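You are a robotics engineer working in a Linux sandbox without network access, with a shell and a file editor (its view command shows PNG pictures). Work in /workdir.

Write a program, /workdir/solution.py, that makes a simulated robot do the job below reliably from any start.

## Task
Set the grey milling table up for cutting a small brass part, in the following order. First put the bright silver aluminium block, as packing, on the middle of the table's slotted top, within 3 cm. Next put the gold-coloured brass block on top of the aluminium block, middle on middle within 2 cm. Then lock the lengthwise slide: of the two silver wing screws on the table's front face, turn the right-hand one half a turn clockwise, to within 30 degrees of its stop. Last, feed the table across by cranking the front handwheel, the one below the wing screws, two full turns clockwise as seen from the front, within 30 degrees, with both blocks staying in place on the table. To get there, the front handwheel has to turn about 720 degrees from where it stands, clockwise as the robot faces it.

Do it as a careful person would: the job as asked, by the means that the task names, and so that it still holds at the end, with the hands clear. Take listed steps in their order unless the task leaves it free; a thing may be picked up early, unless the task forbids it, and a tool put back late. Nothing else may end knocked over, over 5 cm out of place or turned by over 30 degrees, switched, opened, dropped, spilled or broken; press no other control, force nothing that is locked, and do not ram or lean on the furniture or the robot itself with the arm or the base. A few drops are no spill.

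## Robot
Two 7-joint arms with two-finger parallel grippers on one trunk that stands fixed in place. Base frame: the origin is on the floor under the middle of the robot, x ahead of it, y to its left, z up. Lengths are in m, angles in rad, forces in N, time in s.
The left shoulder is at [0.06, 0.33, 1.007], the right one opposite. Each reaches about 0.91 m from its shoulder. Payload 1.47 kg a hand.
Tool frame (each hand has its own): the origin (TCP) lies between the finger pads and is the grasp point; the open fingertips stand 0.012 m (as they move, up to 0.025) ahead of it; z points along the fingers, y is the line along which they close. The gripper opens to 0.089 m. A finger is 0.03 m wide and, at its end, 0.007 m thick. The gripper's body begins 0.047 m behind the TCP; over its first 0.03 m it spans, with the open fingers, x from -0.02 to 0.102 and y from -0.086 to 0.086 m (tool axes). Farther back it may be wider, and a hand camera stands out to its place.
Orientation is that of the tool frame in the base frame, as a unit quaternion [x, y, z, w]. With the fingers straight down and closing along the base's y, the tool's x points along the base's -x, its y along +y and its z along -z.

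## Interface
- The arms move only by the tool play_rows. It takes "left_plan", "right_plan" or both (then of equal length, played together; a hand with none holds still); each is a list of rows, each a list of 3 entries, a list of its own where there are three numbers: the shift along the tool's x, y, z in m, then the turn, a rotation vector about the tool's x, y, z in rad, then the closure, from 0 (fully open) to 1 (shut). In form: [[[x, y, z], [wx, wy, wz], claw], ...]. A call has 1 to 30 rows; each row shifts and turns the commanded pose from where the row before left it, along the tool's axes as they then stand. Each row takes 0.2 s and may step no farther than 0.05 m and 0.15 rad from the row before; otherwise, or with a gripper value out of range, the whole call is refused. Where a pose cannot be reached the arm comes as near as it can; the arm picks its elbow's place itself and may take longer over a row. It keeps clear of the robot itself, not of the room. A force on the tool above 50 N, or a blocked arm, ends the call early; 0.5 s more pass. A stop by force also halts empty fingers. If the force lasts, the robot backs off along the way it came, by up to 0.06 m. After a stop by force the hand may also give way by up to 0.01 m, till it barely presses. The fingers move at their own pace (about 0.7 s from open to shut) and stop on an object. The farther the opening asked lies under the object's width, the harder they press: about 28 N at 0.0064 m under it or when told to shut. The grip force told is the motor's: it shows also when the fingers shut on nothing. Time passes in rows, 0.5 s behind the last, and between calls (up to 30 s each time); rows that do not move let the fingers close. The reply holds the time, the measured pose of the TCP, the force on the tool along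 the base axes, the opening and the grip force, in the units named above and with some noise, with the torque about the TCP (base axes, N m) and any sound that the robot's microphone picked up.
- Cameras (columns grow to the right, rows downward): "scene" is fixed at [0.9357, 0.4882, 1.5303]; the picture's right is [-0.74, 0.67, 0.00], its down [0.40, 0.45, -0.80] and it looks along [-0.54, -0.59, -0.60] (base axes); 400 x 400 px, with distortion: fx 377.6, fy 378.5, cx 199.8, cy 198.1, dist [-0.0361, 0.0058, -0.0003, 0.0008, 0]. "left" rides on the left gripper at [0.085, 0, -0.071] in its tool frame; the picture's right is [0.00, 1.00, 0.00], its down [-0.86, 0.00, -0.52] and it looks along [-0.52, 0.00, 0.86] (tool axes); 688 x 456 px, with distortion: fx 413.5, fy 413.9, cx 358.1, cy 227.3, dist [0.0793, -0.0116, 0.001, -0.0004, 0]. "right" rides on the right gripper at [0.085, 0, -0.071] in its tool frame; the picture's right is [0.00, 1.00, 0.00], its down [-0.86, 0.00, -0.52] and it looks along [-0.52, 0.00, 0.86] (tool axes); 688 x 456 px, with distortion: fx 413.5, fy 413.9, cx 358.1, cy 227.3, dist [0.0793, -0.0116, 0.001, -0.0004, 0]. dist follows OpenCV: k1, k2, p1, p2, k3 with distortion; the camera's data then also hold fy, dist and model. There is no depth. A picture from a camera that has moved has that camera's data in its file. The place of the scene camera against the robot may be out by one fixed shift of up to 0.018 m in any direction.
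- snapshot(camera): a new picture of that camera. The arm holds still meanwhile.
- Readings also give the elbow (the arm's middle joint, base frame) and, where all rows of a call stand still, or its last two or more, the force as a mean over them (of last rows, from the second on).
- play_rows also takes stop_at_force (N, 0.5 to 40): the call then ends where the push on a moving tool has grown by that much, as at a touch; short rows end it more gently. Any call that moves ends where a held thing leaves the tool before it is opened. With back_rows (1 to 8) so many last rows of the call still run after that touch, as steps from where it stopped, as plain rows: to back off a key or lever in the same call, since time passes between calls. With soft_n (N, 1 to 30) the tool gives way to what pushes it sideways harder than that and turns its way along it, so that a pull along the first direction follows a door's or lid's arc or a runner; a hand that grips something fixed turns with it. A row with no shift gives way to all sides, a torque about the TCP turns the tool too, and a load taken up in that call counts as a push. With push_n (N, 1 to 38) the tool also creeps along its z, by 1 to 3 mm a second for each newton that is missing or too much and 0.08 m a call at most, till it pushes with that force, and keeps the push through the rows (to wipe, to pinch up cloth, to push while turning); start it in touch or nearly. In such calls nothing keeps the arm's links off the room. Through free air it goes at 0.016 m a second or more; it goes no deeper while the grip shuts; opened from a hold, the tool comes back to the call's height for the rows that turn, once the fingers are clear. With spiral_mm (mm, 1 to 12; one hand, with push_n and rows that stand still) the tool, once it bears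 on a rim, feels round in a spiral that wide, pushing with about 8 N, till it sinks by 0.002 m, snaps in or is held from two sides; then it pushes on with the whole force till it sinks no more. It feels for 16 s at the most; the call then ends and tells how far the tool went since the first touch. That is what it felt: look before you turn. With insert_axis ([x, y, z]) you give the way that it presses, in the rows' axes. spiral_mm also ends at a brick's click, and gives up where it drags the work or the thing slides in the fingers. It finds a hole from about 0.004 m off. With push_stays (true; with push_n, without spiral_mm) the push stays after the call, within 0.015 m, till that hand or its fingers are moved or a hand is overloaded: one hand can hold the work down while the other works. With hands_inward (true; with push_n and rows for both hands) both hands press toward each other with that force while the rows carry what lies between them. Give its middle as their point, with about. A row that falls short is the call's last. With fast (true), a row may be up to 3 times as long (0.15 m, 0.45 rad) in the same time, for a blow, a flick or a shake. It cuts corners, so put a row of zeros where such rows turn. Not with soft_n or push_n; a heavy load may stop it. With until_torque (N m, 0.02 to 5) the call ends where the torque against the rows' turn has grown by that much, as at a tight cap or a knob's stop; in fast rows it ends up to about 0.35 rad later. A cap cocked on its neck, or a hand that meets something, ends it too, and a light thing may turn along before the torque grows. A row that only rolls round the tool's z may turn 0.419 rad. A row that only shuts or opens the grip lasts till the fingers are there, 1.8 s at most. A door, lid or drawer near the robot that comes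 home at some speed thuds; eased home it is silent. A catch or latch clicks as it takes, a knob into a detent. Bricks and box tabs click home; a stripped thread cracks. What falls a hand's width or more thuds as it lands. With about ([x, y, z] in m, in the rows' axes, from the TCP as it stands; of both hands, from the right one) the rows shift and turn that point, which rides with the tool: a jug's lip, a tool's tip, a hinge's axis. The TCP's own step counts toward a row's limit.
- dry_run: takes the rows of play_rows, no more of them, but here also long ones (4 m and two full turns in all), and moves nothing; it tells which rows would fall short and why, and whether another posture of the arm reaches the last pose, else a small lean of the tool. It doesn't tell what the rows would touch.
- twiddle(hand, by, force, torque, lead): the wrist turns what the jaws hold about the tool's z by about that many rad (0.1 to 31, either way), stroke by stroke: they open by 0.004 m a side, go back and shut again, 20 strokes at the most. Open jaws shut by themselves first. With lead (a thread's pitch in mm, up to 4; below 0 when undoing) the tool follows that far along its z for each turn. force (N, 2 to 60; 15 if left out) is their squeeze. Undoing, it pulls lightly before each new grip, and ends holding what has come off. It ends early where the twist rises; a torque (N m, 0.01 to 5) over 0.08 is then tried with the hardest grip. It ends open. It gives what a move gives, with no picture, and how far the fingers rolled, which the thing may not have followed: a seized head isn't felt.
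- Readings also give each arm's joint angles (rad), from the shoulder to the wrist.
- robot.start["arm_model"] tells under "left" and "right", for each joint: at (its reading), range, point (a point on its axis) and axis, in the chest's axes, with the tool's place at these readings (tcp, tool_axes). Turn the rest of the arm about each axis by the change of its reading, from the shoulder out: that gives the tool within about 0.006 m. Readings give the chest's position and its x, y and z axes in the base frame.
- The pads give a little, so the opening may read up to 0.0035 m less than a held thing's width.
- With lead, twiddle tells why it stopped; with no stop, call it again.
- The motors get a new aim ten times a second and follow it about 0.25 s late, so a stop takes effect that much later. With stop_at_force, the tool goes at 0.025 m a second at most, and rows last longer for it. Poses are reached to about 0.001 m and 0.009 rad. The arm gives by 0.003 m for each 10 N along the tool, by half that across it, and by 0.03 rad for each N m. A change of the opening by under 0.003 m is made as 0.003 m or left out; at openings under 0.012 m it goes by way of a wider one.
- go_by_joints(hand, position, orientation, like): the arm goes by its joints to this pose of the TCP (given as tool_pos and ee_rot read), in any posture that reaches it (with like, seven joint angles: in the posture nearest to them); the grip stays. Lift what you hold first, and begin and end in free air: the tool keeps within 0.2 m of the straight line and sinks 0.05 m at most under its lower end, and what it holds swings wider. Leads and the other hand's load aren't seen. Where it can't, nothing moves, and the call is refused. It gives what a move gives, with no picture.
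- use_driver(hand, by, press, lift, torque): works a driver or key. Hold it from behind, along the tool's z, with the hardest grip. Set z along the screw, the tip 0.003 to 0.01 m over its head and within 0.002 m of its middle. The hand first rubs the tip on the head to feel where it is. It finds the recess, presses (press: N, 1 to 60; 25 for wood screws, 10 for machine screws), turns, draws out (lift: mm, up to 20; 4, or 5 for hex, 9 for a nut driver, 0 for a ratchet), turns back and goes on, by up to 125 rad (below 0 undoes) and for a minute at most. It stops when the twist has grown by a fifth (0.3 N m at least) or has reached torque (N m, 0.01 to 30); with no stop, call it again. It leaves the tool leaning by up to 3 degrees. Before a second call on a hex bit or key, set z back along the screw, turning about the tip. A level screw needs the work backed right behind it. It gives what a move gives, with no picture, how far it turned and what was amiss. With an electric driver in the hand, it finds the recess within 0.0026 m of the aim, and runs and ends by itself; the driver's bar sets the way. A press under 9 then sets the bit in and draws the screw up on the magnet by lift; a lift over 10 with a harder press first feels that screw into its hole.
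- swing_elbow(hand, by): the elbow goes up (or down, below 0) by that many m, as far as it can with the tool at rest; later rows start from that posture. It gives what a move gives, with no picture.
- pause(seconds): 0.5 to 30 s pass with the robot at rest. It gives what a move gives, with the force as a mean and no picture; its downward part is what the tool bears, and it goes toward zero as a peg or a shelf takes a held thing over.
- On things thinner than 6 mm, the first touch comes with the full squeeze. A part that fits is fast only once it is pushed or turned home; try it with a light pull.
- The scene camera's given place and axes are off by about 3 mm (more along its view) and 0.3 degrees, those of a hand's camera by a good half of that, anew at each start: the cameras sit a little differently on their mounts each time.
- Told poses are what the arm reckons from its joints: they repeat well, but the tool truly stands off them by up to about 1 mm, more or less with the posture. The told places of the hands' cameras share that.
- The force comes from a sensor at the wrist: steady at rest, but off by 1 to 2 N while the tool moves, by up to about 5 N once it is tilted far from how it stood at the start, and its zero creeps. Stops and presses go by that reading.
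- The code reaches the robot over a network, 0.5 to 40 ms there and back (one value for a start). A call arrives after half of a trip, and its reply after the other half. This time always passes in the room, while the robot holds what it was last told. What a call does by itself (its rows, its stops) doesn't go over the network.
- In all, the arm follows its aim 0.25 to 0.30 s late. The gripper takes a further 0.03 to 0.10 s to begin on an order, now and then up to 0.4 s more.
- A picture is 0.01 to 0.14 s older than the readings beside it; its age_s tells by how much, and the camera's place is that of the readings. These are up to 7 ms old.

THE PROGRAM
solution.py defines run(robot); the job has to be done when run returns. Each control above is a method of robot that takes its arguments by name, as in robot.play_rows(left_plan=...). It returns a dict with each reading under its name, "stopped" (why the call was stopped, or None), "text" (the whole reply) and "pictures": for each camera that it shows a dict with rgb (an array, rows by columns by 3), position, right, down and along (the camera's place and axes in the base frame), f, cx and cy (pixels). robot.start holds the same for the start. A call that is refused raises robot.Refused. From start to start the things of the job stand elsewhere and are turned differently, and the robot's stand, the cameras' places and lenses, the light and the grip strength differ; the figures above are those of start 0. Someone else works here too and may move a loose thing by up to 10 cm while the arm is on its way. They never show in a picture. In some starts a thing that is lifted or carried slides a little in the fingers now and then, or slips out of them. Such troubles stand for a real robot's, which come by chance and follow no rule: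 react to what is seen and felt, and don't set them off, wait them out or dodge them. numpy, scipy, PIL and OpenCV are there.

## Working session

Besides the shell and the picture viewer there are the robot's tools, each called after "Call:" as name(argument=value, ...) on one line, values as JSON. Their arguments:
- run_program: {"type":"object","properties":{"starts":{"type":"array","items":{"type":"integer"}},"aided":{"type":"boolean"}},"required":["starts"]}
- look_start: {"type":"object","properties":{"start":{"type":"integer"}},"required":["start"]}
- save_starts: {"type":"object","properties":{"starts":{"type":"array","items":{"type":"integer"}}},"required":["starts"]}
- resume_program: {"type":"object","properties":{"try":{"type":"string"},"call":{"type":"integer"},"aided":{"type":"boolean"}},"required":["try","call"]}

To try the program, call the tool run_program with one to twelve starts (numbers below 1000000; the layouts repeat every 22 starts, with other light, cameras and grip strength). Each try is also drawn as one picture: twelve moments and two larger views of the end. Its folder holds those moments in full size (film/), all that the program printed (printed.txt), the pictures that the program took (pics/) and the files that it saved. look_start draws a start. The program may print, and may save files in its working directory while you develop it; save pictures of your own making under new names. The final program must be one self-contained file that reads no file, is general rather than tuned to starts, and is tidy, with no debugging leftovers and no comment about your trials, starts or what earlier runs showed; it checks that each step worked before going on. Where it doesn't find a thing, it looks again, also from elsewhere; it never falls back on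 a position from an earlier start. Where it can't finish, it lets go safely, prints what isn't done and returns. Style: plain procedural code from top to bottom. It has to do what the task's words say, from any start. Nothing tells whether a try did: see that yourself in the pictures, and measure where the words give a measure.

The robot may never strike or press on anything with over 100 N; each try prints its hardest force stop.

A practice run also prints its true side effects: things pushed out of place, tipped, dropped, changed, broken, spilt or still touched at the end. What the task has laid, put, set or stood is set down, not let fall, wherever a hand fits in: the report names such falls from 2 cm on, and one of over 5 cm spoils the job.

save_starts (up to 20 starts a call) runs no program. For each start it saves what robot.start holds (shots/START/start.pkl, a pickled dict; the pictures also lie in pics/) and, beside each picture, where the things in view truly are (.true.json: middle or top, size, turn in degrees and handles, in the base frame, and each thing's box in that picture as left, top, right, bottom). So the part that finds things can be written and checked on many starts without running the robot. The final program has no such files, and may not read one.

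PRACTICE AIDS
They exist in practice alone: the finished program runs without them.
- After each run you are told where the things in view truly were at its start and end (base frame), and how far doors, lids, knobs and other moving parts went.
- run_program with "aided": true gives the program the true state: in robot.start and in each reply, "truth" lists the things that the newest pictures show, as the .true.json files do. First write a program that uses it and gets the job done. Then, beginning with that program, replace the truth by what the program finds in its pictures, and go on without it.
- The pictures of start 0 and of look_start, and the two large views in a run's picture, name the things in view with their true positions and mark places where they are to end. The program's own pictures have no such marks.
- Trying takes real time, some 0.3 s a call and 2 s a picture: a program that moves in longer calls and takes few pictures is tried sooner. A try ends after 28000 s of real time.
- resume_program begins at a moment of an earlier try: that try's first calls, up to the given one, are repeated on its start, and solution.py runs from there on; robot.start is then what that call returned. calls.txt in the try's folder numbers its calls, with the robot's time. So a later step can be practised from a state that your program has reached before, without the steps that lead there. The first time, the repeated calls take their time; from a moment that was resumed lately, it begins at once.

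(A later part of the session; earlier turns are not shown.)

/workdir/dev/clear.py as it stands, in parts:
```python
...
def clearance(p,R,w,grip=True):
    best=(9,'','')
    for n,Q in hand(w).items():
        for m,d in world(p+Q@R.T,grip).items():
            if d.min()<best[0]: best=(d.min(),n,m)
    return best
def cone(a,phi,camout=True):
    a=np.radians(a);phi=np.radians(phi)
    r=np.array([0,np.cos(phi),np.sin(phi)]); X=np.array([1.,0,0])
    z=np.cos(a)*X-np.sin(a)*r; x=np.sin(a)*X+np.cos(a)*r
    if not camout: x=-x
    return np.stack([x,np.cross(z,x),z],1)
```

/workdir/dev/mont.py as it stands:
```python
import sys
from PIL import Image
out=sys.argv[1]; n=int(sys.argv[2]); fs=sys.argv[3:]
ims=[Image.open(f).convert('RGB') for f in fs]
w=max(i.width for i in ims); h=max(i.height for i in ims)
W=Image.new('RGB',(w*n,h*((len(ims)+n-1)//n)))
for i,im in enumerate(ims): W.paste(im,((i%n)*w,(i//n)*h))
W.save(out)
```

```bash
cd /workdir; cut -c1-190 runs/007_start0/printed.txt | head -40
```

```text
right err mm [-2.   0.1  0.5] deg [ 0.1 -0.3 -0.2] q [0.57, -1.21, -0.5, 2.57, -0.44, 0.92, -0.05] F [0.2, -0.4, 0.2] w 0.0889 t 113.5
left err mm [-0.1 -0.6  0. ] deg [ 0.  0. -0.] q [-0.02, -0.69, 0.45, 2.34, 0.01, 0.79, 0.42] F [0.0, 0.1, -0.7] w 0.05 t 119.4
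left err mm [-0.6 -1.   0.3] deg [ 0.2 -0.  -0. ] q [-0.79, -0.52, 1.36, 2.25, -0.37, 0.25, 1.08] F [-0.4, -0.2, -0.7] w 0.05 t 120.9
left err mm [-0.  -0.6 -0.3] deg [ 0.2  0.  -0.1] q [-1.18, -0.66, 1.79, 1.91, -0.41, 0.67, 0.84] F [0.3, 0.1, -0.3] w 0.0199 t 122.5
  phi 120 now 127.6 Taxis 0.000 Ftool [0. 0. 0.] w 0.0199 0.0 q [-1.18, -0.66, 1.79, 1.91, -0.41, 0.67, 0.84]
left err mm [-0.2 -0.7  0.1] deg [ 0.   0.2 -0.1] q [-1.31, -0.7, 1.86, 1.9, -0.39, 0.59, 0.82] F [-0.3, 0.4, -0.6] w 0.0199 t 125.0
  phi 120 now 127.6 Taxis -0.021 Ftool [ 0.1 -0.1 -0.1] w 0.0199 0.0 q [-1.31, -0.7, 1.86, 1.9, -0.39, 0.58, 0.82]
left err mm [0.1 0.2 0.5] deg [0.  0.  0.1] q [-1.31, -0.7, 1.85, 1.9, -0.39, 0.59, 0.83] F [-0.1, 2.7, 0.7] w 0.0032 t 127.4
  phi 120 now 127.6 Taxis -0.106 Ftool [ 0.4 -2.9 -0.2] w 0.0032 25.6 q [-1.31, -0.7, 1.85, 1.9, -0.39, 0.59, 0.83]
  phi 125 now 127.7 Taxis -0.340 Ftool [-1.4 -7.3 -1.9] w 0.0035 26.0 q [-1.32, -0.74, 1.86, 1.87, -0.4, 0.64, 0.8]
  phi 130 now 129.1 Taxis -0.366 Ftool [-2.1 -9.9 -3. ] w 0.0046 26.4 q [-1.33, -0.79, 1.88, 1.83, -0.42, 0.7, 0.77]
  phi 135 now 131.3 Taxis -0.384 Ftool [ -2.7 -11.2  -3.2] w 0.0049 26.9 q [-1.34, -0.82, 1.89, 1.79, -0.43, 0.75, 0.73]
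  phi 140 now 134.0 Taxis -0.429 Ftool [ -2.7 -12.3  -3.2] w 0.0053 26.8 q [-1.35, -0.87, 1.9, 1.76, -0.45, 0.79, 0.7]
  phi 145 now 137.3 Taxis -0.431 Ftool [ -3.2 -13.4  -3.6] w 0.0056 27.4 q [-1.36, -0.91, 1.91, 1.74, -0.47, 0.83, 0.66]
  phi 150 now 139.7 Taxis -0.455 Ftool [ -3.9 -14.5  -3.5] w 0.0059 27.4 q [-1.37, -0.94, 1.93, 1.7, -0.51, 0.88, 0.65]
  phi 155 now 142.2 Taxis -0.507 Ftool [ -4.2 -16.6  -3.8] w 0.0063 28.0 q [-1.38, -0.97, 1.94, 1.68, -0.53, 0.92, 0.61]
  phi 160 now 143.7 Taxis -0.534 Ftool [ -4.6 -18.5  -3.8] w 0.0066 27.8 q [-1.39, -1.02, 1.94, 1.65, -0.55, 0.96, 0.57]
  phi 165 now 144.4 Taxis -0.505 Ftool [ -6.5 -19.5  -4.6] w 0.0077 27.4 q [-1.39, -1.05, 1.94, 1.64, -0.57, 0.98, 0.54]
  phi 170 now 144.5 Taxis -0.494 Ftool [ -5.1 -19.7  -2.5] w 0.008 28.4 q [-1.4, -1.09, 1.94, 1.62, -0.6, 1.01, 0.5]
  phi 175 now 144.6 Taxis -0.499 Ftool [ -7.1 -21.   -2.7] w 0.0088 27.8 q [-1.4, -1.14, 1.94, 1.6, -0.62, 1.03, 0.47]
  phi 180 now 144.7 Taxis -0.485 Ftool [ -5.7 -21.7  -2.1] w 0.0091 27.8 q [-1.4, -1.17, 1.94, 1.6, -0.65, 1.04, 0.44]
left err mm [-0.4 -0.1  6.9] deg [ 0.  -0.8  0.1] q [-1.4, -1.09, 1.95, 1.62, -0.63, 1.02, 0.49] F [-4.0, 3.8, 9.7] w 0.008 t 154.6
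  phi 180 now 144.8 Taxis -0.287 Ftool [ -3.7 -10.6  -1.3] w 0.008 27.7 q [-1.4, -1.09, 1.95, 1.62, -0.63, 1.02, 0.49]
left err mm [-0.4 -0.1  6.9] deg [-0.1 -0.7  0.1] q [-1.4, -1.09, 1.95, 1.62, -0.62, 1.02, 0.49] F [-0.5, 0.8, -0.4] w 0.0123 t 157.4
  phi 180 now 144.8 Taxis -0.010 Ftool [-0.4 -0.4  0.1] w 0.0123 0.1 q [-1.4, -1.09, 1.95, 1.62, -0.62, 1.02, 0.49]
left err mm [-0.5 -0.7  0.6] deg [ 0.2 -0.1 -0.1] q [-1.34, -1.1, 1.97, 1.59, -0.59, 1.09, 0.47] F [-1.5, 0.3, -0.2] w 0.0123 t 159.4
  phi 180 now 144.8 Taxis -0.032 Ftool [-0.6 -0.5  0.1] w 0.0123 0.2 q [-1.34, -1.1, 1.97, 1.59, -0.59, 1.09, 0.47]
```

```bash
cd /workdir; python3 - <<'E'
import sys; sys.path.insert(0,'dev')
from clear import *
for a,depth,rad in ((10,0.609,0),(15,0.609,0),(20,0.609,0),(25,0.609,0),(15,0.609,0.002),(20,0.609,0.002),(20,0.614,0.0),(25,0.614,0.002)):
  for w in (0.003,0.006,0.0125,0.02):
    s=''
    for phi in range(90,191,10):
        R=cone(a,phi)
        tip=np.array([depth,0.009,0.981])+rad*np.array([0,np.cos(np.radians(phi)),np.sin(np.radians(phi))])
        c=clearance(tip-R[:,2]*0.025,R,w)
        s+=f' {phi}:{c[0]*1e3:4.1f}{c[1][0]}{c[2][0]}'
    print(a,depth,rad,w,s)
E
python3 dev/mont.py view/a.png 3 $(ls runs/007_start0/pics/*left.png | tail -n 20 | awk 'NR==1||NR==2||NR==3||NR==4||NR==10||NR==20')
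```

```text
10 0.609 0 0.003  90:-1.7fw 100: 0.6bw 110: 0.4fg 120:-0.7fg 130:-0.5fg 140: 0.3fg 150: 0.2fg 160:-0.0fg 170: 0.5fg 180: 1.5fg 190: 0.6bw
10 0.609 0 0.006  90:-2.4fw 100: 0.6bw 110: 0.3fg 120:-0.6fg 130:-1.4fg 140:-0.9fg 150: 0.2fg 160:-1.4fg 170:-1.0fg 180: 0.0fg 190:-0.3fg
10 0.609 0 0.0125  90:-3.7fw 100: 0.6bw 110: 0.3fg 120:-0.4fg 130:-1.4fg 140:-3.2fg 150:-2.5fg 160:-1.6fg 170:-4.1fg 180:-3.2fg 190:-3.1fg
10 0.609 0 0.02  90:-4.9fw 100: 0.6bw 110: 1.4bw 120: 0.4fg 130:-1.4fg 140:-3.1fg 150:-4.3fg 160:-4.7fg 170:-4.1fg 180:-7.0fg 190:-6.4fg
15 0.609 0 0.003  90: 0.0bw 100: 1.6fg 110: 0.9fg 120:-0.3fg 130:-0.1fg 140: 0.6fg 150: 1.3fg 160: 0.4fg 170: 0.7fg 180: 1.5fg 190: 1.1fg
15 0.609 0 0.006  90: 0.0bw 100: 1.6fg 110: 0.8fg 120:-0.2fg 130:-0.9fg 140:-0.6fg 150: 0.4fg 160:-1.0fg 170:-0.8fg 180: 0.0fg 190:-0.3fg
15 0.609 0 0.0125  90: 0.0bw 100: 2.0bw 110: 0.8fg 120:-0.0fg 130:-0.9fg 140:-2.7fg 150:-2.2fg 160:-1.0fg 170:-3.4fg 180:-3.2fg 190:-3.1fg
15 0.609 0 0.02  90:-0.7fw 100: 2.0bw 110: 3.6fg 120: 0.7fg 130:-0.9fg 140:-2.6fg 150:-3.6fg 160:-4.4fg 170:-3.4fg 180:-5.8fg 190:-6.3fg
20 0.609 0 0.003  90: 2.0bw 100: 2.0fg 110: 1.1fg 120:-0.1fg 130: 0.1fg 140: 0.7fg 150: 1.8fg 160: 0.8fg 170: 0.9fg 180: 1.5fg 190: 1.1fg
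20 0.609 0 0.006  90: 2.0bw 100: 2.0fg 110: 1.0fg 120: 0.0fg 130:-0.4fg 140:-0.2fg 150: 0.5fg 160: 0.1fg 170:-0.6fg 180: 0.0fg 190:-0.3fg
20 0.609 0 0.0125  90: 2.0bw 100: 3.1fg 110: 1.0fg 120: 0.2fg 130:-0.5fg 140:-2.1fg 150:-2.0fg 160:-0.9fg 170:-2.3fg 180:-3.2fg 190:-3.2fg
20 0.609 0 0.02  90: 2.0bw 100: 4.0fg 110: 3.7fg 120: 0.8fg 130:-0.4fg 140:-2.1fg 150:-3.4fg 160:-4.0fg 170:-2.9fg 180:-5.0fg 190:-6.4fg
25 0.609 0 0.003  90: 2.4fg 100: 2.0fg 110: 1.2fg 120: 0.4fg 130: 0.4fg 140: 0.8fg 150: 1.9fg 160: 1.3fg 170: 1.1fg 180: 1.5fg 190: 1.1fg
25 0.609 0 0.006  90: 2.4fg 100: 2.1fg 110: 1.1fg 120: 0.4fg 130:-0.2fg 140: 0.1fg 150: 0.7fg 160: 1.2fg 170:-0.4fg 180: 0.0fg 190:-0.3fg
25 0.609 0 0.0125  90: 2.4fg 100: 3.2fg 110: 1.1fg 120: 0.5fg 130:-0.4fg 140:-1.6fg 150:-1.5fg 160:-0.8fg 170:-1.4fg 180:-3.2fg 190:-3.1fg
25 0.609 0 0.02  90: 2.4fg 100: 4.1fg 110: 3.8fg 120: 0.9fg 130:-0.2fg 140:-1.5fg 150:-3.2fg 160:-3.8fg 170:-2.8fg 180:-4.5fg 190:-6.3fg
15 0.609 0.002 0.003  90: 0.9bw 100: 2.9bw 110: 2.5fg 120: 1.4fg 130: 1.4fg 140: 1.8fg 150: 2.6fg 160: 1.1fg 170: 1.1fg 180: 1.5fg 190: 1.1fg
15 0.609 0.002 0.006  90: 0.9bw 100: 2.9bw 110: 2.5fg 120: 1.5fg 130: 0.5fg 140: 0.7fg 150: 1.4fg 160: 0.9fg 170:-0.4fg 180: 0.0fg 190:-0.4fg
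15 0.609 0.002 0.0125  90: 0.9bw 100: 2.9bw 110: 2.5fg 120: 1.6fg 130: 0.2fg 140:-1.2fg 150:-1.2fg 160:-0.5fg 170:-1.8fg 180:-3.2fg 190:-3.2fg
15 0.609 0.002 0.02  90: 0.9fw 100: 2.9bw 110: 4.4fg 120: 1.8fg 130: 0.4fg 140:-1.0fg 150:-2.9fg 160:-3.7fg 170:-2.7fg 180:-4.3fg 190:-6.3fg
20 0.609 0.002 0.003  90: 2.2bw 100: 3.7fg 110: 2.9fg 120: 1.7fg 130: 1.6fg 140: 2.0fg 150: 2.8fg 160: 2.0fg 170: 1.3fg 180: 1.5fg 190: 1.1fg
20 0.609 0.002 0.006  90: 2.2bw 100: 3.7fg 110: 2.9fg 120: 1.8fg 130: 0.6fg 140: 0.8fg 150: 1.5fg 160: 1.9fg 170:-0.2fg 180: 0.0fg 190:-0.3fg
20 0.609 0.002 0.0125  90: 2.2bw 100: 4.4fg 110: 2.9fg 120: 1.9fg 130: 0.3fg 140:-0.9fg 150:-1.0fg 160:-0.2fg 170:-0.6fg 180:-3.2fg 190:-3.2fg
20 0.609 0.002 0.02  90: 2.2bw 100: 5.8fg 110: 4.6fg 120: 2.0fg 130: 0.5fg 140:-0.7fg 150:-2.3fg 160:-3.5fg 170:-2.5fg 180:-3.7fg 190:-6.3fg
20 0.614 0.0 0.003  90:-1.9bw 100: 3.5fg 110: 2.6fg 120: 1.5fg 130: 1.5fg 140: 1.9fg 150: 2.5fg 160: 1.0fg 170: 1.0fg 180: 1.5fg 190: 1.1fg
20 0.614 0.0 0.006  90:-1.9bw 100: 3.5fg 110: 2.6fg 120: 1.6fg 130: 0.7fg 140: 0.9fg 150: 1.5fg 160: 0.6fg 170:-0.5fg 180: 0.0fg 190:-0.3fg
20 0.614 0.0 0.0125  90:-1.9bw 100: 4.2fg 110: 2.6fg 120: 1.7fg 130: 0.3fg 140:-0.9fg 150:-0.9fg 160:-0.4fg 170:-1.3fg 180:-3.2fg 190:-3.2fg
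20 0.614 0.0 0.02  90:-1.9bw 100: 5.7fg 110: 4.4fg 120: 1.9fg 130: 0.5fg 140:-0.9fg 150:-2.7fg 160:-3.5fg 170:-2.6fg 180:-3.7fg 190:-6.3fg
25 0.614 0.002 0.003  90: 6.3fg 100: 5.9fg 110: 5.1fg 120: 3.9fg 130: 3.4fg 140: 3.6fg 150: 4.1fg 160: 3.2fg 170: 1.5fg 180: 1.5fg 190: 1.1fg
25 0.614 0.002 0.006  90: 6.3fg 100: 5.9fg 110: 5.1fg 120: 3.9fg 130: 2.7fg 140: 2.5fg 150: 2.8fg 160: 3.1fg 170: 0.4fg 180: 0.0fg 190:-0.4fg
25 0.614 0.002 0.0125  90: 6.3fg 100: 6.4fg 110: 5.1fg 120: 3.9fg 130: 2.5fg 140: 0.5fg 150:-0.0fg 160: 0.4fg 170: 0.5fg 180:-1.5fg 190:-3.1fg
25 0.614 0.002 0.02  90: 6.3fg 100: 8.0fg 110: 6.2fg 120: 4.0fg 130: 2.5fg 140: 0.7fg 150:-0.5fg 160:-2.2fg 170:-2.0fg 180:-1.5fg 190:-4.0fg
```

View /workdir/view/a.png

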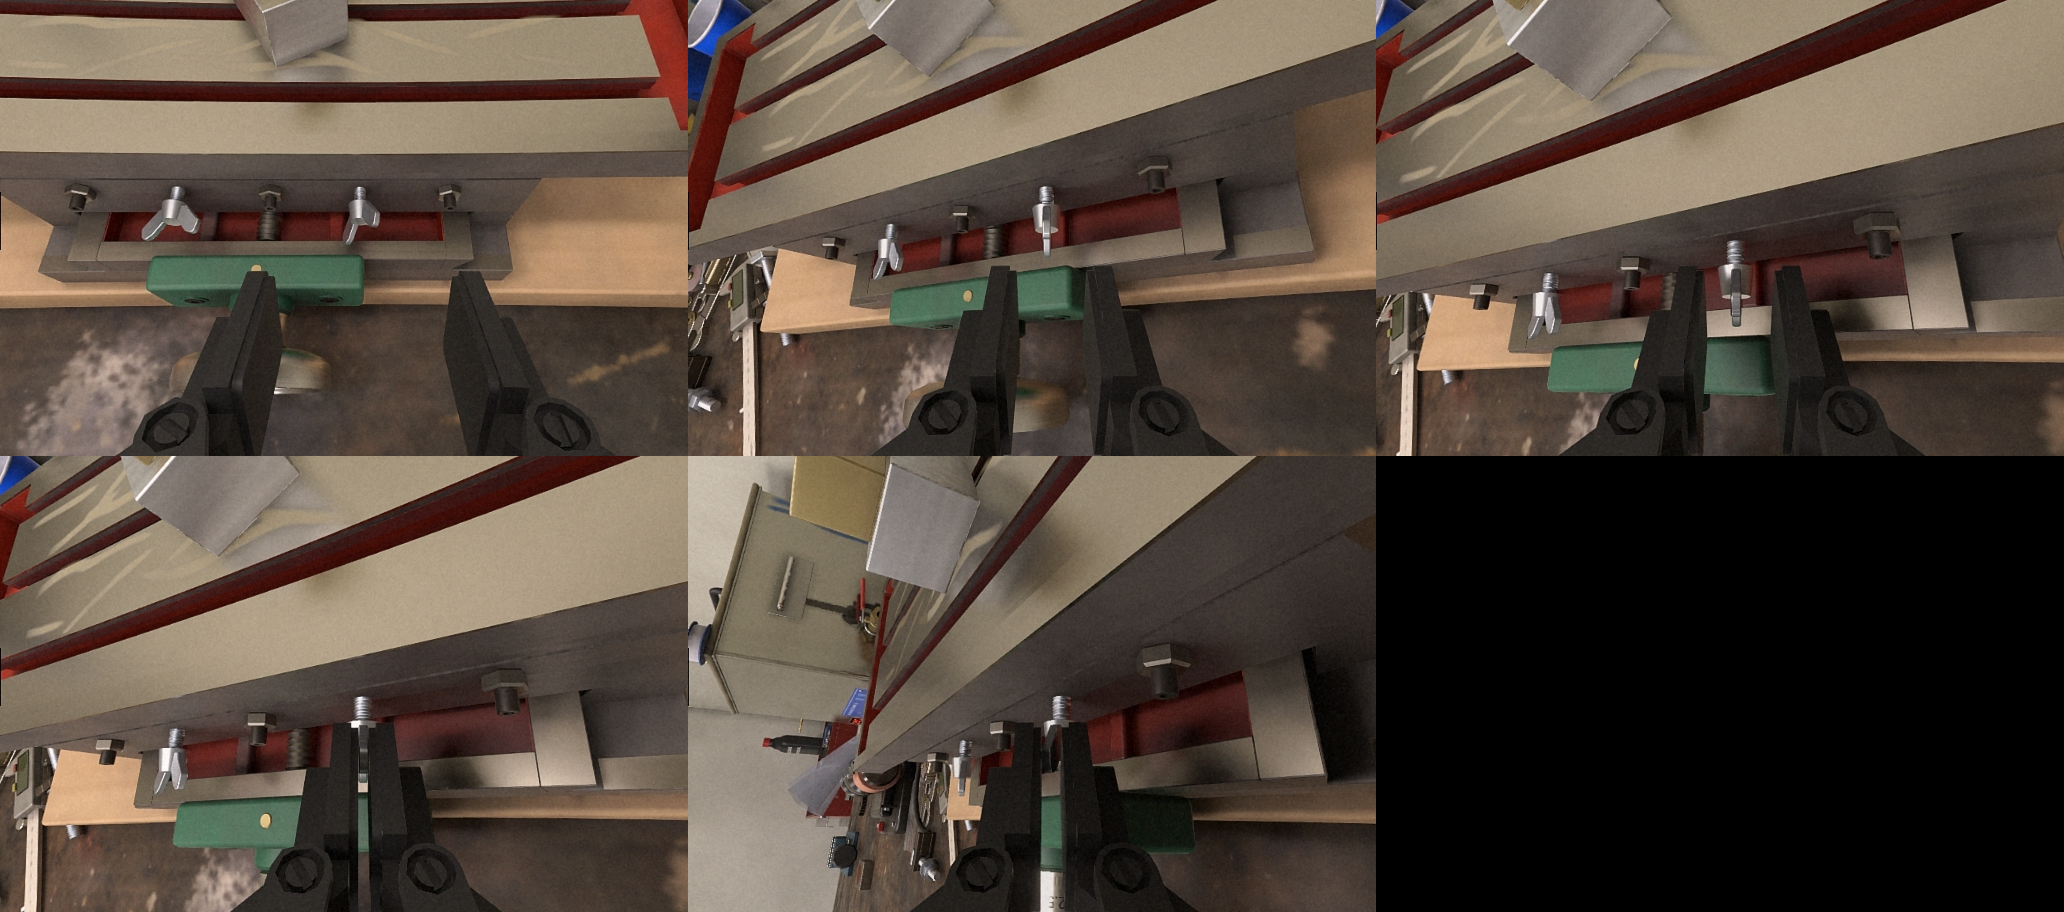

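```bash
cd /workdir; ls; ls dev runs; cat dev/lib0.py; echo ------; cat dev/common.py; echo ------; cat dev/clear.py
```

```text
dev
pics
runs
shots
solution.py
start0
view
dev:
clear.py
common.py
lib0.py
mont.py

runs:
003_start0
004_start0
005_start0
006_start0
007_start0
import numpy as np, pickle, time
from scipy.spatial.transform import Rotation as Rot
S={}
def note(r):
    S.update({k:v for k,v in r.items() if k!='pictures'}); return r
def pose(h):
    return np.array(S[h+'_tool_pos']), Rot.from_quat(S[h+'_ee_rot']).as_matrix()
def rx(a): return Rot.from_rotvec([np.radians(a),0,0]).as_matrix()
def ry(a): return Rot.from_rotvec([0,np.radians(a),0]).as_matrix()
def rz(a): return Rot.from_rotvec([0,0,np.radians(a)]).as_matrix()
DOWN=np.diag([-1.,1,-1])
def rows_through(p,R,poses,claw,step=0.04,turn=0.13):
    rows=[]
    for q,Q in poses:
        q=np.array(q,float)
        w=Rot.from_matrix(R.T@Q).as_rotvec()
        n=max(1,int(np.ceil(max(np.linalg.norm(q-p)/step,np.linalg.norm(w)/turn))))
        d=(q-p)/n; dR=Rot.from_rotvec(w/n).as_matrix()
        for i in range(n):
            rows.append([(R.T@d).tolist(),(w/n).tolist(),claw]); R=R@dR
        p=q
    return rows
CMD={}
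def move(robot,h,poses,claw=0.,step=0.04,turn=0.13,quiet=False,**kw):
    p,R=CMD.get(h) or pose(h)
    rows=rows_through(p,R,poses,claw,step,turn)
    CMD[h]=(np.array(poses[-1][0],float),poses[-1][1])
    for i in range(0,len(rows),30):
        r=note(robot.play_rows(**{h+'_plan':rows[i:i+30]},**kw))
        extra=[l for l in r['text'].split('\n') if not l.startswith(('t:','left','right_','right joints','chest'))]
        if extra: print('  NOTE',extra)
        if r['stopped'] or 'commanded pose' in r['text']: CMD[h]=pose(h); break
    p,R=pose(h)
    if not quiet: print(h,'err mm',np.round((p-poses[-1][0])*1e3,1),'deg',np.round(np.degrees(Rot.from_matrix(R@poses[-1][1].T).as_rotvec()),1),'q',np.round(S[h+'_joint angles'],2).tolist(),'F',S[h+'_contact_force'],'w',S[h+'_gripper_width'],'t',S['t'])
    return r
CAM=np.array([0.085,0,-0.071]); ALONG=np.array([-0.517,0,0.856])
def view(target,R,dist):
    return np.array(target)-R@(CAM+ALONG*dist),R
TR={}
def tr(r):
    for t in r.get('truth',[]) if isinstance(r.get('truth'),list) else r.get('truth',{}).get('things',[]): TR[t['name']]=t
def snap(robot,c='right'):
    r=robot.snapshot(camera=c); tr(r); return r
def claw(w): return float(np.clip(1-w/0.0889,0,1))
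def lean(yaw,tilt): return rz(yaw)@ry(-tilt)@rz(-180)@DOWN
def tipz(w): return 0.025-0.055+np.sqrt(0.055**2-(w/2-0.0105)**2)
def cone(a,phi):
    a=np.radians(a);phi=np.radians(phi)
    r=np.array([0,np.cos(phi),np.sin(phi)]); X=np.array([1.,0,0])
    z=np.cos(a)*X-np.sin(a)*r; x=np.sin(a)*X+np.cos(a)*r
    return np.stack([x,np.cross(z,x),z],1)
def grip(robot,c):
    r=note(robot.play_rows(right_plan=[[[0,0,0],[0,0,0],c]]*3))
    print('grip',S['right_gripper_width'],S['right_grip_force'],S['right_contact_force'],S['right_ft_torque'],S['right_tool_pos'],r['stopped'])
def carry(robot,name,goal):
    snap(robot); t=TR[name]; c=np.array(t['centre']); h=t['size'][2]
    opts=[((t['yaw']+90+90*k+180)%360-180,t['size'][k%2]) for k in range(4)]
    yaw,w=min(opts,key=lambda o:abs(o[0]-15)+o[1]*500)
    print(name,t,yaw,w)
    R=lean(yaw,45); corner=np.array([-0.016,0,tipz(w)])
    p=c+[0,0,-h/2+0.004]-R@corner
    move(robot,'right',[(p+[0,0,0.1],R)],claw(w+0.02)); snap(robot)
    move(robot,'right',[(p,R)],claw(w+0.02),step=0.02)
    grip(robot,1.); snap(robot)
    gy=np.degrees(np.arctan2(goal[1]+0.33,goal[0]-0.06)); Q=lean(gy,45)
    q=goal+[0,0,0.004]-Q@corner
    up=p.copy(); up[2]=q[2]+0.025
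    r=move(robot,'right',[(p+[0,0,0.03],R)],1.,step=0.02); print(r['text'])
    move(robot,'right',[(up,R),(q+[0,0,0.025],Q)],1.,step=0.03); snap(robot)
    r=move(robot,'right',[(q+[0,0,-0.006],Q)],1.,step=0.003,stop_at_force=4)
    grip(robot,claw(w+0.02))
    move(robot,'right',[(q+[0,0,0.06],Q),view(goal,lean(gy,45),0.25)],claw(w+0.02)); snap(robot)
    print(TR[name])
------
import pickle, json, glob, numpy as np
def load(s):
    d=pickle.load(open(f'/workdir/shots/{s}/start.pkl','rb'))
    T={}
    for c in ('scene','left','right'):
        for t in json.load(open(f'/workdir/shots/{s}/pics/000_{c}.true.json'))['things']:
            T.setdefault(t['name'],t)
    return d,T
import cv2
from PIL import Image
def loadpic(path):
    p=json.load(open(path.replace('.png','.json')))
    p={k:(np.array(v) if isinstance(v,list) else v) for k,v in p.items()}
    p['rgb']=np.array(Image.open(path).convert('RGB')); return p
def project(pic,P):
    P=np.asarray(P,float); d=P-pic['position']
    z=d@pic['along']; x=d@pic['right']/z; y=d@pic['down']/z
    k1,k2,p1,p2,k3=pic['dist']; r2=x*x+y*y; s=1+r2*(k1+r2*(k2+r2*k3))
    u=x*s+2*p1*x*y+p2*(r2+2*x*x); v=y*s+p1*(r2+2*y*y)+2*p2*x*y
    return np.stack([pic['f']*u+pic['cx'],pic['fy']*v+pic['cy']],-1)
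def ortho(pic,o,eu,ev,ur,vr,res,grid=0.01):
    us=np.arange(ur[0],ur[1],res*np.sign(ur[1]-ur[0])); vs=np.arange(vr[0],vr[1],res*np.sign(vr[1]-vr[0]))
    P=np.array(o)+us[None,:,None]*np.array(eu)+vs[:,None,None]*np.array(ev)
    uv=project(pic,P).astype(np.float32)
    im=cv2.remap(pic['rgb'],uv[...,0],uv[...,1],cv2.INTER_CUBIC)
    if grid:
        ov=im.copy()
        for k in range(int(np.ceil(min(ur)/grid)),int(max(ur)/grid)+1):
            c=int(round(abs(k*grid-ur[0])/res)); cv2.line(ov,(c,0),(c,len(vs)),(0,255,255),1)
        for k in range(int(np.ceil(min(vr)/grid)),int(max(vr)/grid)+1):
            c=int(round(abs(k*grid-vr[0])/res)); cv2.line(ov,(0,c),(len(us),c),(0,255,255),1)
        im=cv2.addWeighted(im,0.75,ov,0.25,0)
        for k in range(int(np.ceil(min(ur)/grid)),int(max(ur)/grid)+1):
            c=int(round(abs(k*grid-ur[0])/res)); cv2.putText(im,f'{k*grid*1000:.0f}',(c+1,10),0,0.33,(255,255,0),1)
        for k in range(int(np.ceil(min(vr)/grid)),int(max(vr)/grid)+1):
            c=int(round(abs(k*grid-vr[0])/res)); cv2.putText(im,f'{k*grid*1000:.0f}',(1,c-1),0,0.33,(255,255,0),1)
    return im
def save(ims,path,n=1):
    w=max(i.shape[1] for i in ims); h=max(i.shape[0] for i in ims)
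    W=np.zeros((h*((len(ims)+n-1)//n),w*n,3),np.uint8)
    for i,im in enumerate(ims):
        if im.ndim==2: im=np.repeat(im[...,None],3,2)
        W[(i//n)*h:(i//n)*h+im.shape[0],(i%n)*w:(i%n)*w+im.shape[1]]=im
    Image.fromarray(W).save(path)
------
import numpy as np
from scipy.spatial.transform import Rotation as Rot
def box_pts(lo,hi,s=0.003):
    ax=[np.linspace(a,b,max(2,int(np.ceil(abs(b-a)/s))+1)) for a,b in zip(lo,hi)]
    G=np.stack(np.meshgrid(*ax,indexing='ij'),-1).reshape(-1,3)
    on=np.zeros(len(G),bool)
    for i in range(3): on|=(G[:,i]==ax[i][0])|(G[:,i]==ax[i][-1])
    return G[on]
def hand(w):
    h=w/2; dz=np.interp(w,[0,0.02,0.04,0.06,0.089],[0,0,-0.001,-0.004,-0.013])
    ky=np.interp(w,[0,0.04,0.089],[0.051,0.070,0.086]); kz=np.interp(w,[0,0.04,0.089],[-0.038,-0.048,-0.068])
    parts={}
    f=[]
    for s in (1,-1):
        f.append(box_pts([-0.016,h,-0.017+dz],[0.016,h+0.007,0.025+dz],0.002)*[1,s,1])
        f.append(box_pts([-0.009,h,-0.025+dz],[0.009,h+0.013,0.014+dz],0.002)*[1,s,1])
        for t in np.linspace(0,1,12):
            y=(h+0.012)*(1-t)+(ky-0.004)*t; z=(-0.021+dz)*(1-t)+(kz-0.003)*t
            r=0.014 if t<0.5 else 0.008
            f.append(box_pts([-r,y-0.004,z-0.005],[r,y+0.004,z+0.005],0.004)*[1,s,1])
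    parts['fing']=np.vstack(f)
    b=[]
    for z in np.arange(-0.047,-0.156,-0.004):
        t=np.interp(-z,[0.047,0.155],[0.025,0.038]); b.append(box_pts([-t,-0.051,z],[t,0.051,z],0.004))
    parts['body']=np.vstack(b)
    parts['motor']=box_pts([-0.057,-0.017,-0.122],[-0.03,0.017,-0.083])
    parts['cam']=box_pts([0.073,-0.014,-0.10],[0.11,0.014,-0.064])
    parts['wrist']=np.array([[0.045*np.cos(a),0.045*np.sin(a),z] for a in np.arange(0,6.28,0.2) for z in np.arange(-0.155,-0.30,-0.01)])
    return parts
def sbox(P,lo,hi):
    c=(np.array(lo)+hi)/2; e=(np.array(hi)-lo)/2; q=np.abs(P-c)-e
def scyl(P,x0,x1,y,z,r):
    q=np.stack([np.abs(P[:,0]-(x0+x1)/2)-(x1-x0)/2,np.hypot(P[:,1]-y,P[:,2]-z)-r],1)
def world(P,grip=True):
    d=dict(table=sbox(P,[0.629,-0.175,0.99],[0.801,0.275,1.012]),saddle=sbox(P,[0.629,-0.067,0.935],[0.8,0.177,0.99]),
      green=sbox(P,[0.582,0.008,0.926],[0.6,0.115,0.965]),dove=sbox(P,[0.6,-0.05,0.915],[0.8,0.16,0.954]),
      board=sbox(P,[0.594,-0.325,0.88],[0.77,0.333,0.915]),bench=sbox(P,[0.46,-1,0.7],[1,1,0.88]),
      wheel=scyl(P,0.535,0.554,0.061,0.946,0.038),hub=scyl(P,0.522,0.582,0.061,0.946,0.015),
      nut1=scyl(P,0.617,0.63,0.055,0.981,0.007),nut2=scyl(P,0.617,0.63,-0.036,0.981,0.007),lw=scyl(P,0.602,0.63,0.1,0.981,0.017))
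    if grip: d['grip']=scyl(P,0.471,0.535,0.092,0.934,0.008)
    return d
def clearance(p,R,w,grip=True):
    best=(9,'','')
    for n,Q in hand(w).items():
        for m,d in world(p+Q@R.T,grip).items():
            if d.min()<best[0]: best=(d.min(),n,m)
    return best
def cone(a,phi,camout=True):
    a=np.radians(a);phi=np.radians(phi)
    r=np.array([0,np.cos(phi),np.sin(phi)]); X=np.array([1.,0,0])
    z=np.cos(a)*X-np.sin(a)*r; x=np.sin(a)*X+np.cos(a)*r
    if not camout: x=-x
    return np.stack([x,np.cross(z,x),z],1)
```

```bash
cd /workdir; sed -n '/^def run/,$p' runs/005_start0/solution.py; echo -------; sed -n '/^def run/,$p' solution.py; cat runs/007_start0/printed.txt | tail -40
```

```text
def run(robot):
    note(robot.start); tr(robot.start); print(type(robot.start['truth']))
    move(robot,'left',[([0.30,0.40,1.25],DOWN)])
    move(robot,'right',[([0.42,-0.15,1.18],rz(-90)@DOWN),([0.45,-0.12,1.15],lean(0,31))])
    top=np.array(TR['slotted table top']['top'])
    move(robot,'right',[view(TR['aluminium block']['centre'],lean(15,35),0.35)])
    carry(robot,'aluminium block',top)
    move(robot,'right',[view(TR['brass block']['centre'],lean(15,35),0.35)])
    carry(robot,'brass block',top+[0,0,0.03])
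    s=np.array(TR['right wing screw']['pivot'])
    def at(a,phi,depth,rad):
        R=cone(a,phi); return s+[depth,rad*np.cos(np.radians(phi)),rad*np.sin(np.radians(phi))]-R[:,2]*0.025,R
    def look():
        move(robot,'right',[view(s+[-0.02,0,0],lean(0,75),0.2)],claw(0.05)); snap(robot); print(TR['right wing screw'])
    look()
    p,R=at(42,80,-0.018,-0.002)
    move(robot,'right',[(p-R[:,2]*0.04,R)],claw(0.044)); snap(robot)
    move(robot,'right',[(p,R)],claw(0.044),step=0.01); snap(robot)
    grip(robot,1.); snap(robot)
    for phi in range(90,131,10):
        move(robot,'right',[at(42,phi,-0.018,-0.002)],1.,turn=0.09); print(S['right_ft_torque'])
    snap(robot); print(TR['right wing screw'])
    grip(robot,claw(0.040))
    p,R=pose('right'); move(robot,'right',[(p-R[:,2]*0.04,R)],claw(0.040))
    look()
    p,R=at(42,72,-0.021,0.007)
    move(robot,'right',[(p-R[:,2]*0.04,R)],claw(0.026)); snap(robot)
    move(robot,'right',[(p,R)],claw(0.026),step=0.01); snap(robot)
    grip(robot,1.); snap(robot); print(TR['right wing screw'])
    for phi in range(82,183,10):
        move(robot,'right',[at(42,phi,-0.021,0.007)],1.,turn=0.09); print(S['right_ft_torque'])
        if phi>150: snap(robot); print(TR['right wing screw']['now'])
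    grip(robot,claw(0.013))
    p,R=pose('right'); move(robot,'right',[(p-R[:,2]*0.04+[0,0,0.004],R)],claw(0.013))
    p,R=pose('right'); move(robot,'right',[(p+[0,0,0.06],R)],claw(0.013))
    look()
    c=np.array(TR['front handwheel']['pivot']); g=np.array(TR['front handwheel grip']['pivot'])
    rad=np.hypot(*(g-c)[1:]); a0=np.arctan2(*(g-c)[[2,1]])
    R=lean(0,48)
    def cr(a): return c+[-0.079,rad*np.cos(a),rad*np.sin(a)]-R[:,2]*0.008,R
    p,_=cr(a0)
    move(robot,'right',[(p-R[:,2]*0.06+[0,0,0.04],R),(p-R[:,2]*0.06,R)],claw(0.036)); snap(robot)
    move(robot,'right',[(p,R)],claw(0.036),step=0.015)
    grip(robot,1.); snap(robot)
    for k in range(8):
        move(robot,'right',[cr(a0+np.radians(90*k+10*(i+1))) for i in range(9)],1.)
        snap(robot); print(TR['front handwheel']['now'])
    grip(robot,claw(0.036))
    move(robot,'right',[(p-R[:,2]*0.08,R)],claw(0.036))
    look()
-------
def run(robot):
    note(robot.start)
    H='left'
    move(robot,'right',[([0.40,-0.35,1.15],lean(20,45))],0.)
    move(robot,H,[([0.36,0.3,1.22],rz(90)@DOWN),([0.45,0.15,1.15],lean(0,40))],claw(0.05))
    s=np.array([0.629,0.009,0.981])
    def at(a,phi,depth,rad,lead=0):
        R=cone(a,phi); f=np.radians(phi)
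        return s+[depth,rad*np.cos(f)-lead*np.sin(f),rad*np.sin(f)+lead*np.cos(f)]-R[:,2]*0.025,R
    bias=[0,0]
    def tq(phi,zero=False):
        note(robot.pause(seconds=0.6)); F=np.array(S[H+'_contact_force']); T=np.array(S[H+'_ft_torque']); p,R=pose(H)
        if zero: bias[:]=[F,T]
        F=F-bias[0];T=T-bias[1]
        snap(robot,H)
        print('  phi',phi,'now',TR['right wing screw']['now'],'Taxis %.3f'%(T+np.cross(p-s,F))[0],'Ftool',np.round(R.T@F,1),'w',S[H+'_gripper_width'],S[H+'_grip_force'],'q',np.round(S[H+'_joint angles'],2).tolist())
    move(robot,H,[view(s+[-0.02,0,0],lean(0,55),0.2)],claw(0.05)); snap(robot,H)
    a,depth,rad=40,-0.020,0.003
    p,R=at(a,120,depth,rad)
    move(robot,H,[(p-R[:,2]*0.04,R)],claw(0.02)); tq(120,True)
    move(robot,H,[(p,R)],claw(0.02),step=0.01); tq(120)
    move(robot,H,[(p,R)]*3,1.); tq(120)
    for phi in range(125,181,5):
        lead=min(0.006,(phi-120)*0.0001+0.002)
        r=move(robot,H,[at(a,phi,depth,rad,lead)],1.,turn=0.045,quiet=True); tq(phi)
        if r['stopped'] or np.linalg.norm(S[H+'_contact_force'])>43: break
    move(robot,H,[at(a,phi-8,depth,rad)],1.,turn=0.045); tq(phi)
    move(robot,H,[CMD[H]]*3,claw(0.013)); tq(phi)
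    p,R=CMD[H]; move(robot,H,[(p-R[:,2]*0.04,R)],claw(0.013)); tq(phi)
right err mm [-2.   0.1  0.5] deg [ 0.1 -0.3 -0.2] q [0.57, -1.21, -0.5, 2.57, -0.44, 0.92, -0.05] F [0.2, -0.4, 0.2] w 0.0889 t 113.5
left err mm [-0.1 -0.6  0. ] deg [ 0.  0. -0.] q [-0.02, -0.69, 0.45, 2.34, 0.01, 0.79, 0.42] F [0.0, 0.1, -0.7] w 0.05 t 119.4
left err mm [-0.6 -1.   0.3] deg [ 0.2 -0.  -0. ] q [-0.79, -0.52, 1.36, 2.25, -0.37, 0.25, 1.08] F [-0.4, -0.2, -0.7] w 0.05 t 120.9
left err mm [-0.  -0.6 -0.3] deg [ 0.2  0.  -0.1] q [-1.18, -0.66, 1.79, 1.91, -0.41, 0.67, 0.84] F [0.3, 0.1, -0.3] w 0.0199 t 122.5
  phi 120 now 127.6 Taxis 0.000 Ftool [0. 0. 0.] w 0.0199 0.0 q [-1.18, -0.66, 1.79, 1.91, -0.41, 0.67, 0.84]
left err mm [-0.2 -0.7  0.1] deg [ 0.   0.2 -0.1] q [-1.31, -0.7, 1.86, 1.9, -0.39, 0.59, 0.82] F [-0.3, 0.4, -0.6] w 0.0199 t 125.0
  phi 120 now 127.6 Taxis -0.021 Ftool [ 0.1 -0.1 -0.1] w 0.0199 0.0 q [-1.31, -0.7, 1.86, 1.9, -0.39, 0.58, 0.82]
left err mm [0.1 0.2 0.5] deg [0.  0.  0.1] q [-1.31, -0.7, 1.85, 1.9, -0.39, 0.59, 0.83] F [-0.1, 2.7, 0.7] w 0.0032 t 127.4
  phi 120 now 127.6 Taxis -0.106 Ftool [ 0.4 -2.9 -0.2] w 0.0032 25.6 q [-1.31, -0.7, 1.85, 1.9, -0.39, 0.59, 0.83]
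  phi 125 now 127.7 Taxis -0.340 Ftool [-1.4 -7.3 -1.9] w 0.0035 26.0 q [-1.32, -0.74, 1.86, 1.87, -0.4, 0.64, 0.8]
  phi 130 now 129.1 Taxis -0.366 Ftool [-2.1 -9.9 -3. ] w 0.0046 26.4 q [-1.33, -0.79, 1.88, 1.83, -0.42, 0.7, 0.77]
  phi 135 now 131.3 Taxis -0.384 Ftool [ -2.7 -11.2  -3.2] w 0.0049 26.9 q [-1.34, -0.82, 1.89, 1.79, -0.43, 0.75, 0.73]
  phi 140 now 134.0 Taxis -0.429 Ftool [ -2.7 -12.3  -3.2] w 0.0053 26.8 q [-1.35, -0.87, 1.9, 1.76, -0.45, 0.79, 0.7]
  phi 145 now 137.3 Taxis -0.431 Ftool [ -3.2 -13.4  -3.6] w 0.0056 27.4 q [-1.36, -0.91, 1.91, 1.74, -0.47, 0.83, 0.66]
  phi 150 now 139.7 Taxis -0.455 Ftool [ -3.9 -14.5  -3.5] w 0.0059 27.4 q [-1.37, -0.94, 1.93, 1.7, -0.51, 0.88, 0.65]
  phi 155 now 142.2 Taxis -0.507 Ftool [ -4.2 -16.6  -3.8] w 0.0063 28.0 q [-1.38, -0.97, 1.94, 1.68, -0.53, 0.92, 0.61]
  phi 160 now 143.7 Taxis -0.534 Ftool [ -4.6 -18.5  -3.8] w 0.0066 27.8 q [-1.39, -1.02, 1.94, 1.65, -0.55, 0.96, 0.57]
  phi 165 now 144.4 Taxis -0.505 Ftool [ -6.5 -19.5  -4.6] w 0.0077 27.4 q [-1.39, -1.05, 1.94, 1.64, -0.57, 0.98, 0.54]
  phi 170 now 144.5 Taxis -0.494 Ftool [ -5.1 -19.7  -2.5] w 0.008 28.4 q [-1.4, -1.09, 1.94, 1.62, -0.6, 1.01, 0.5]
  phi 175 now 144.6 Taxis -0.499 Ftool [ -7.1 -21.   -2.7] w 0.0088 27.8 q [-1.4, -1.14, 1.94, 1.6, -0.62, 1.03, 0.47]
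  phi 180 now 144.7 Taxis -0.485 Ftool [ -5.7 -21.7  -2.1] w 0.0091 27.8 q [-1.4, -1.17, 1.94, 1.6, -0.65, 1.04, 0.44]
left err mm [-0.4 -0.1  6.9] deg [ 0.  -0.8  0.1] q [-1.4, -1.09, 1.95, 1.62, -0.63, 1.02, 0.49] F [-4.0, 3.8, 9.7] w 0.008 t 154.6
  phi 180 now 144.8 Taxis -0.287 Ftool [ -3.7 -10.6  -1.3] w 0.008 27.7 q [-1.4, -1.09, 1.95, 1.62, -0.63, 1.02, 0.49]
left err mm [-0.4 -0.1  6.9] deg [-0.1 -0.7  0.1] q [-1.4, -1.09, 1.95, 1.62, -0.62, 1.02, 0.49] F [-0.5, 0.8, -0.4] w 0.0123 t 157.4
  phi 180 now 144.8 Taxis -0.010 Ftool [-0.4 -0.4  0.1] w 0.0123 0.1 q [-1.4, -1.09, 1.95, 1.62, -0.62, 1.02, 0.49]
left err mm [-0.5 -0.7  0.6] deg [ 0.2 -0.1 -0.1] q [-1.34, -1.1, 1.97, 1.59, -0.59, 1.09, 0.47] F [-1.5, 0.3, -0.2] w 0.0123 t 159.4
  phi 180 now 144.8 Taxis -0.032 Ftool [-0.6 -0.5  0.1] w 0.0123 0.2 q [-1.34, -1.1, 1.97, 1.59, -0.59, 1.09, 0.47]
```

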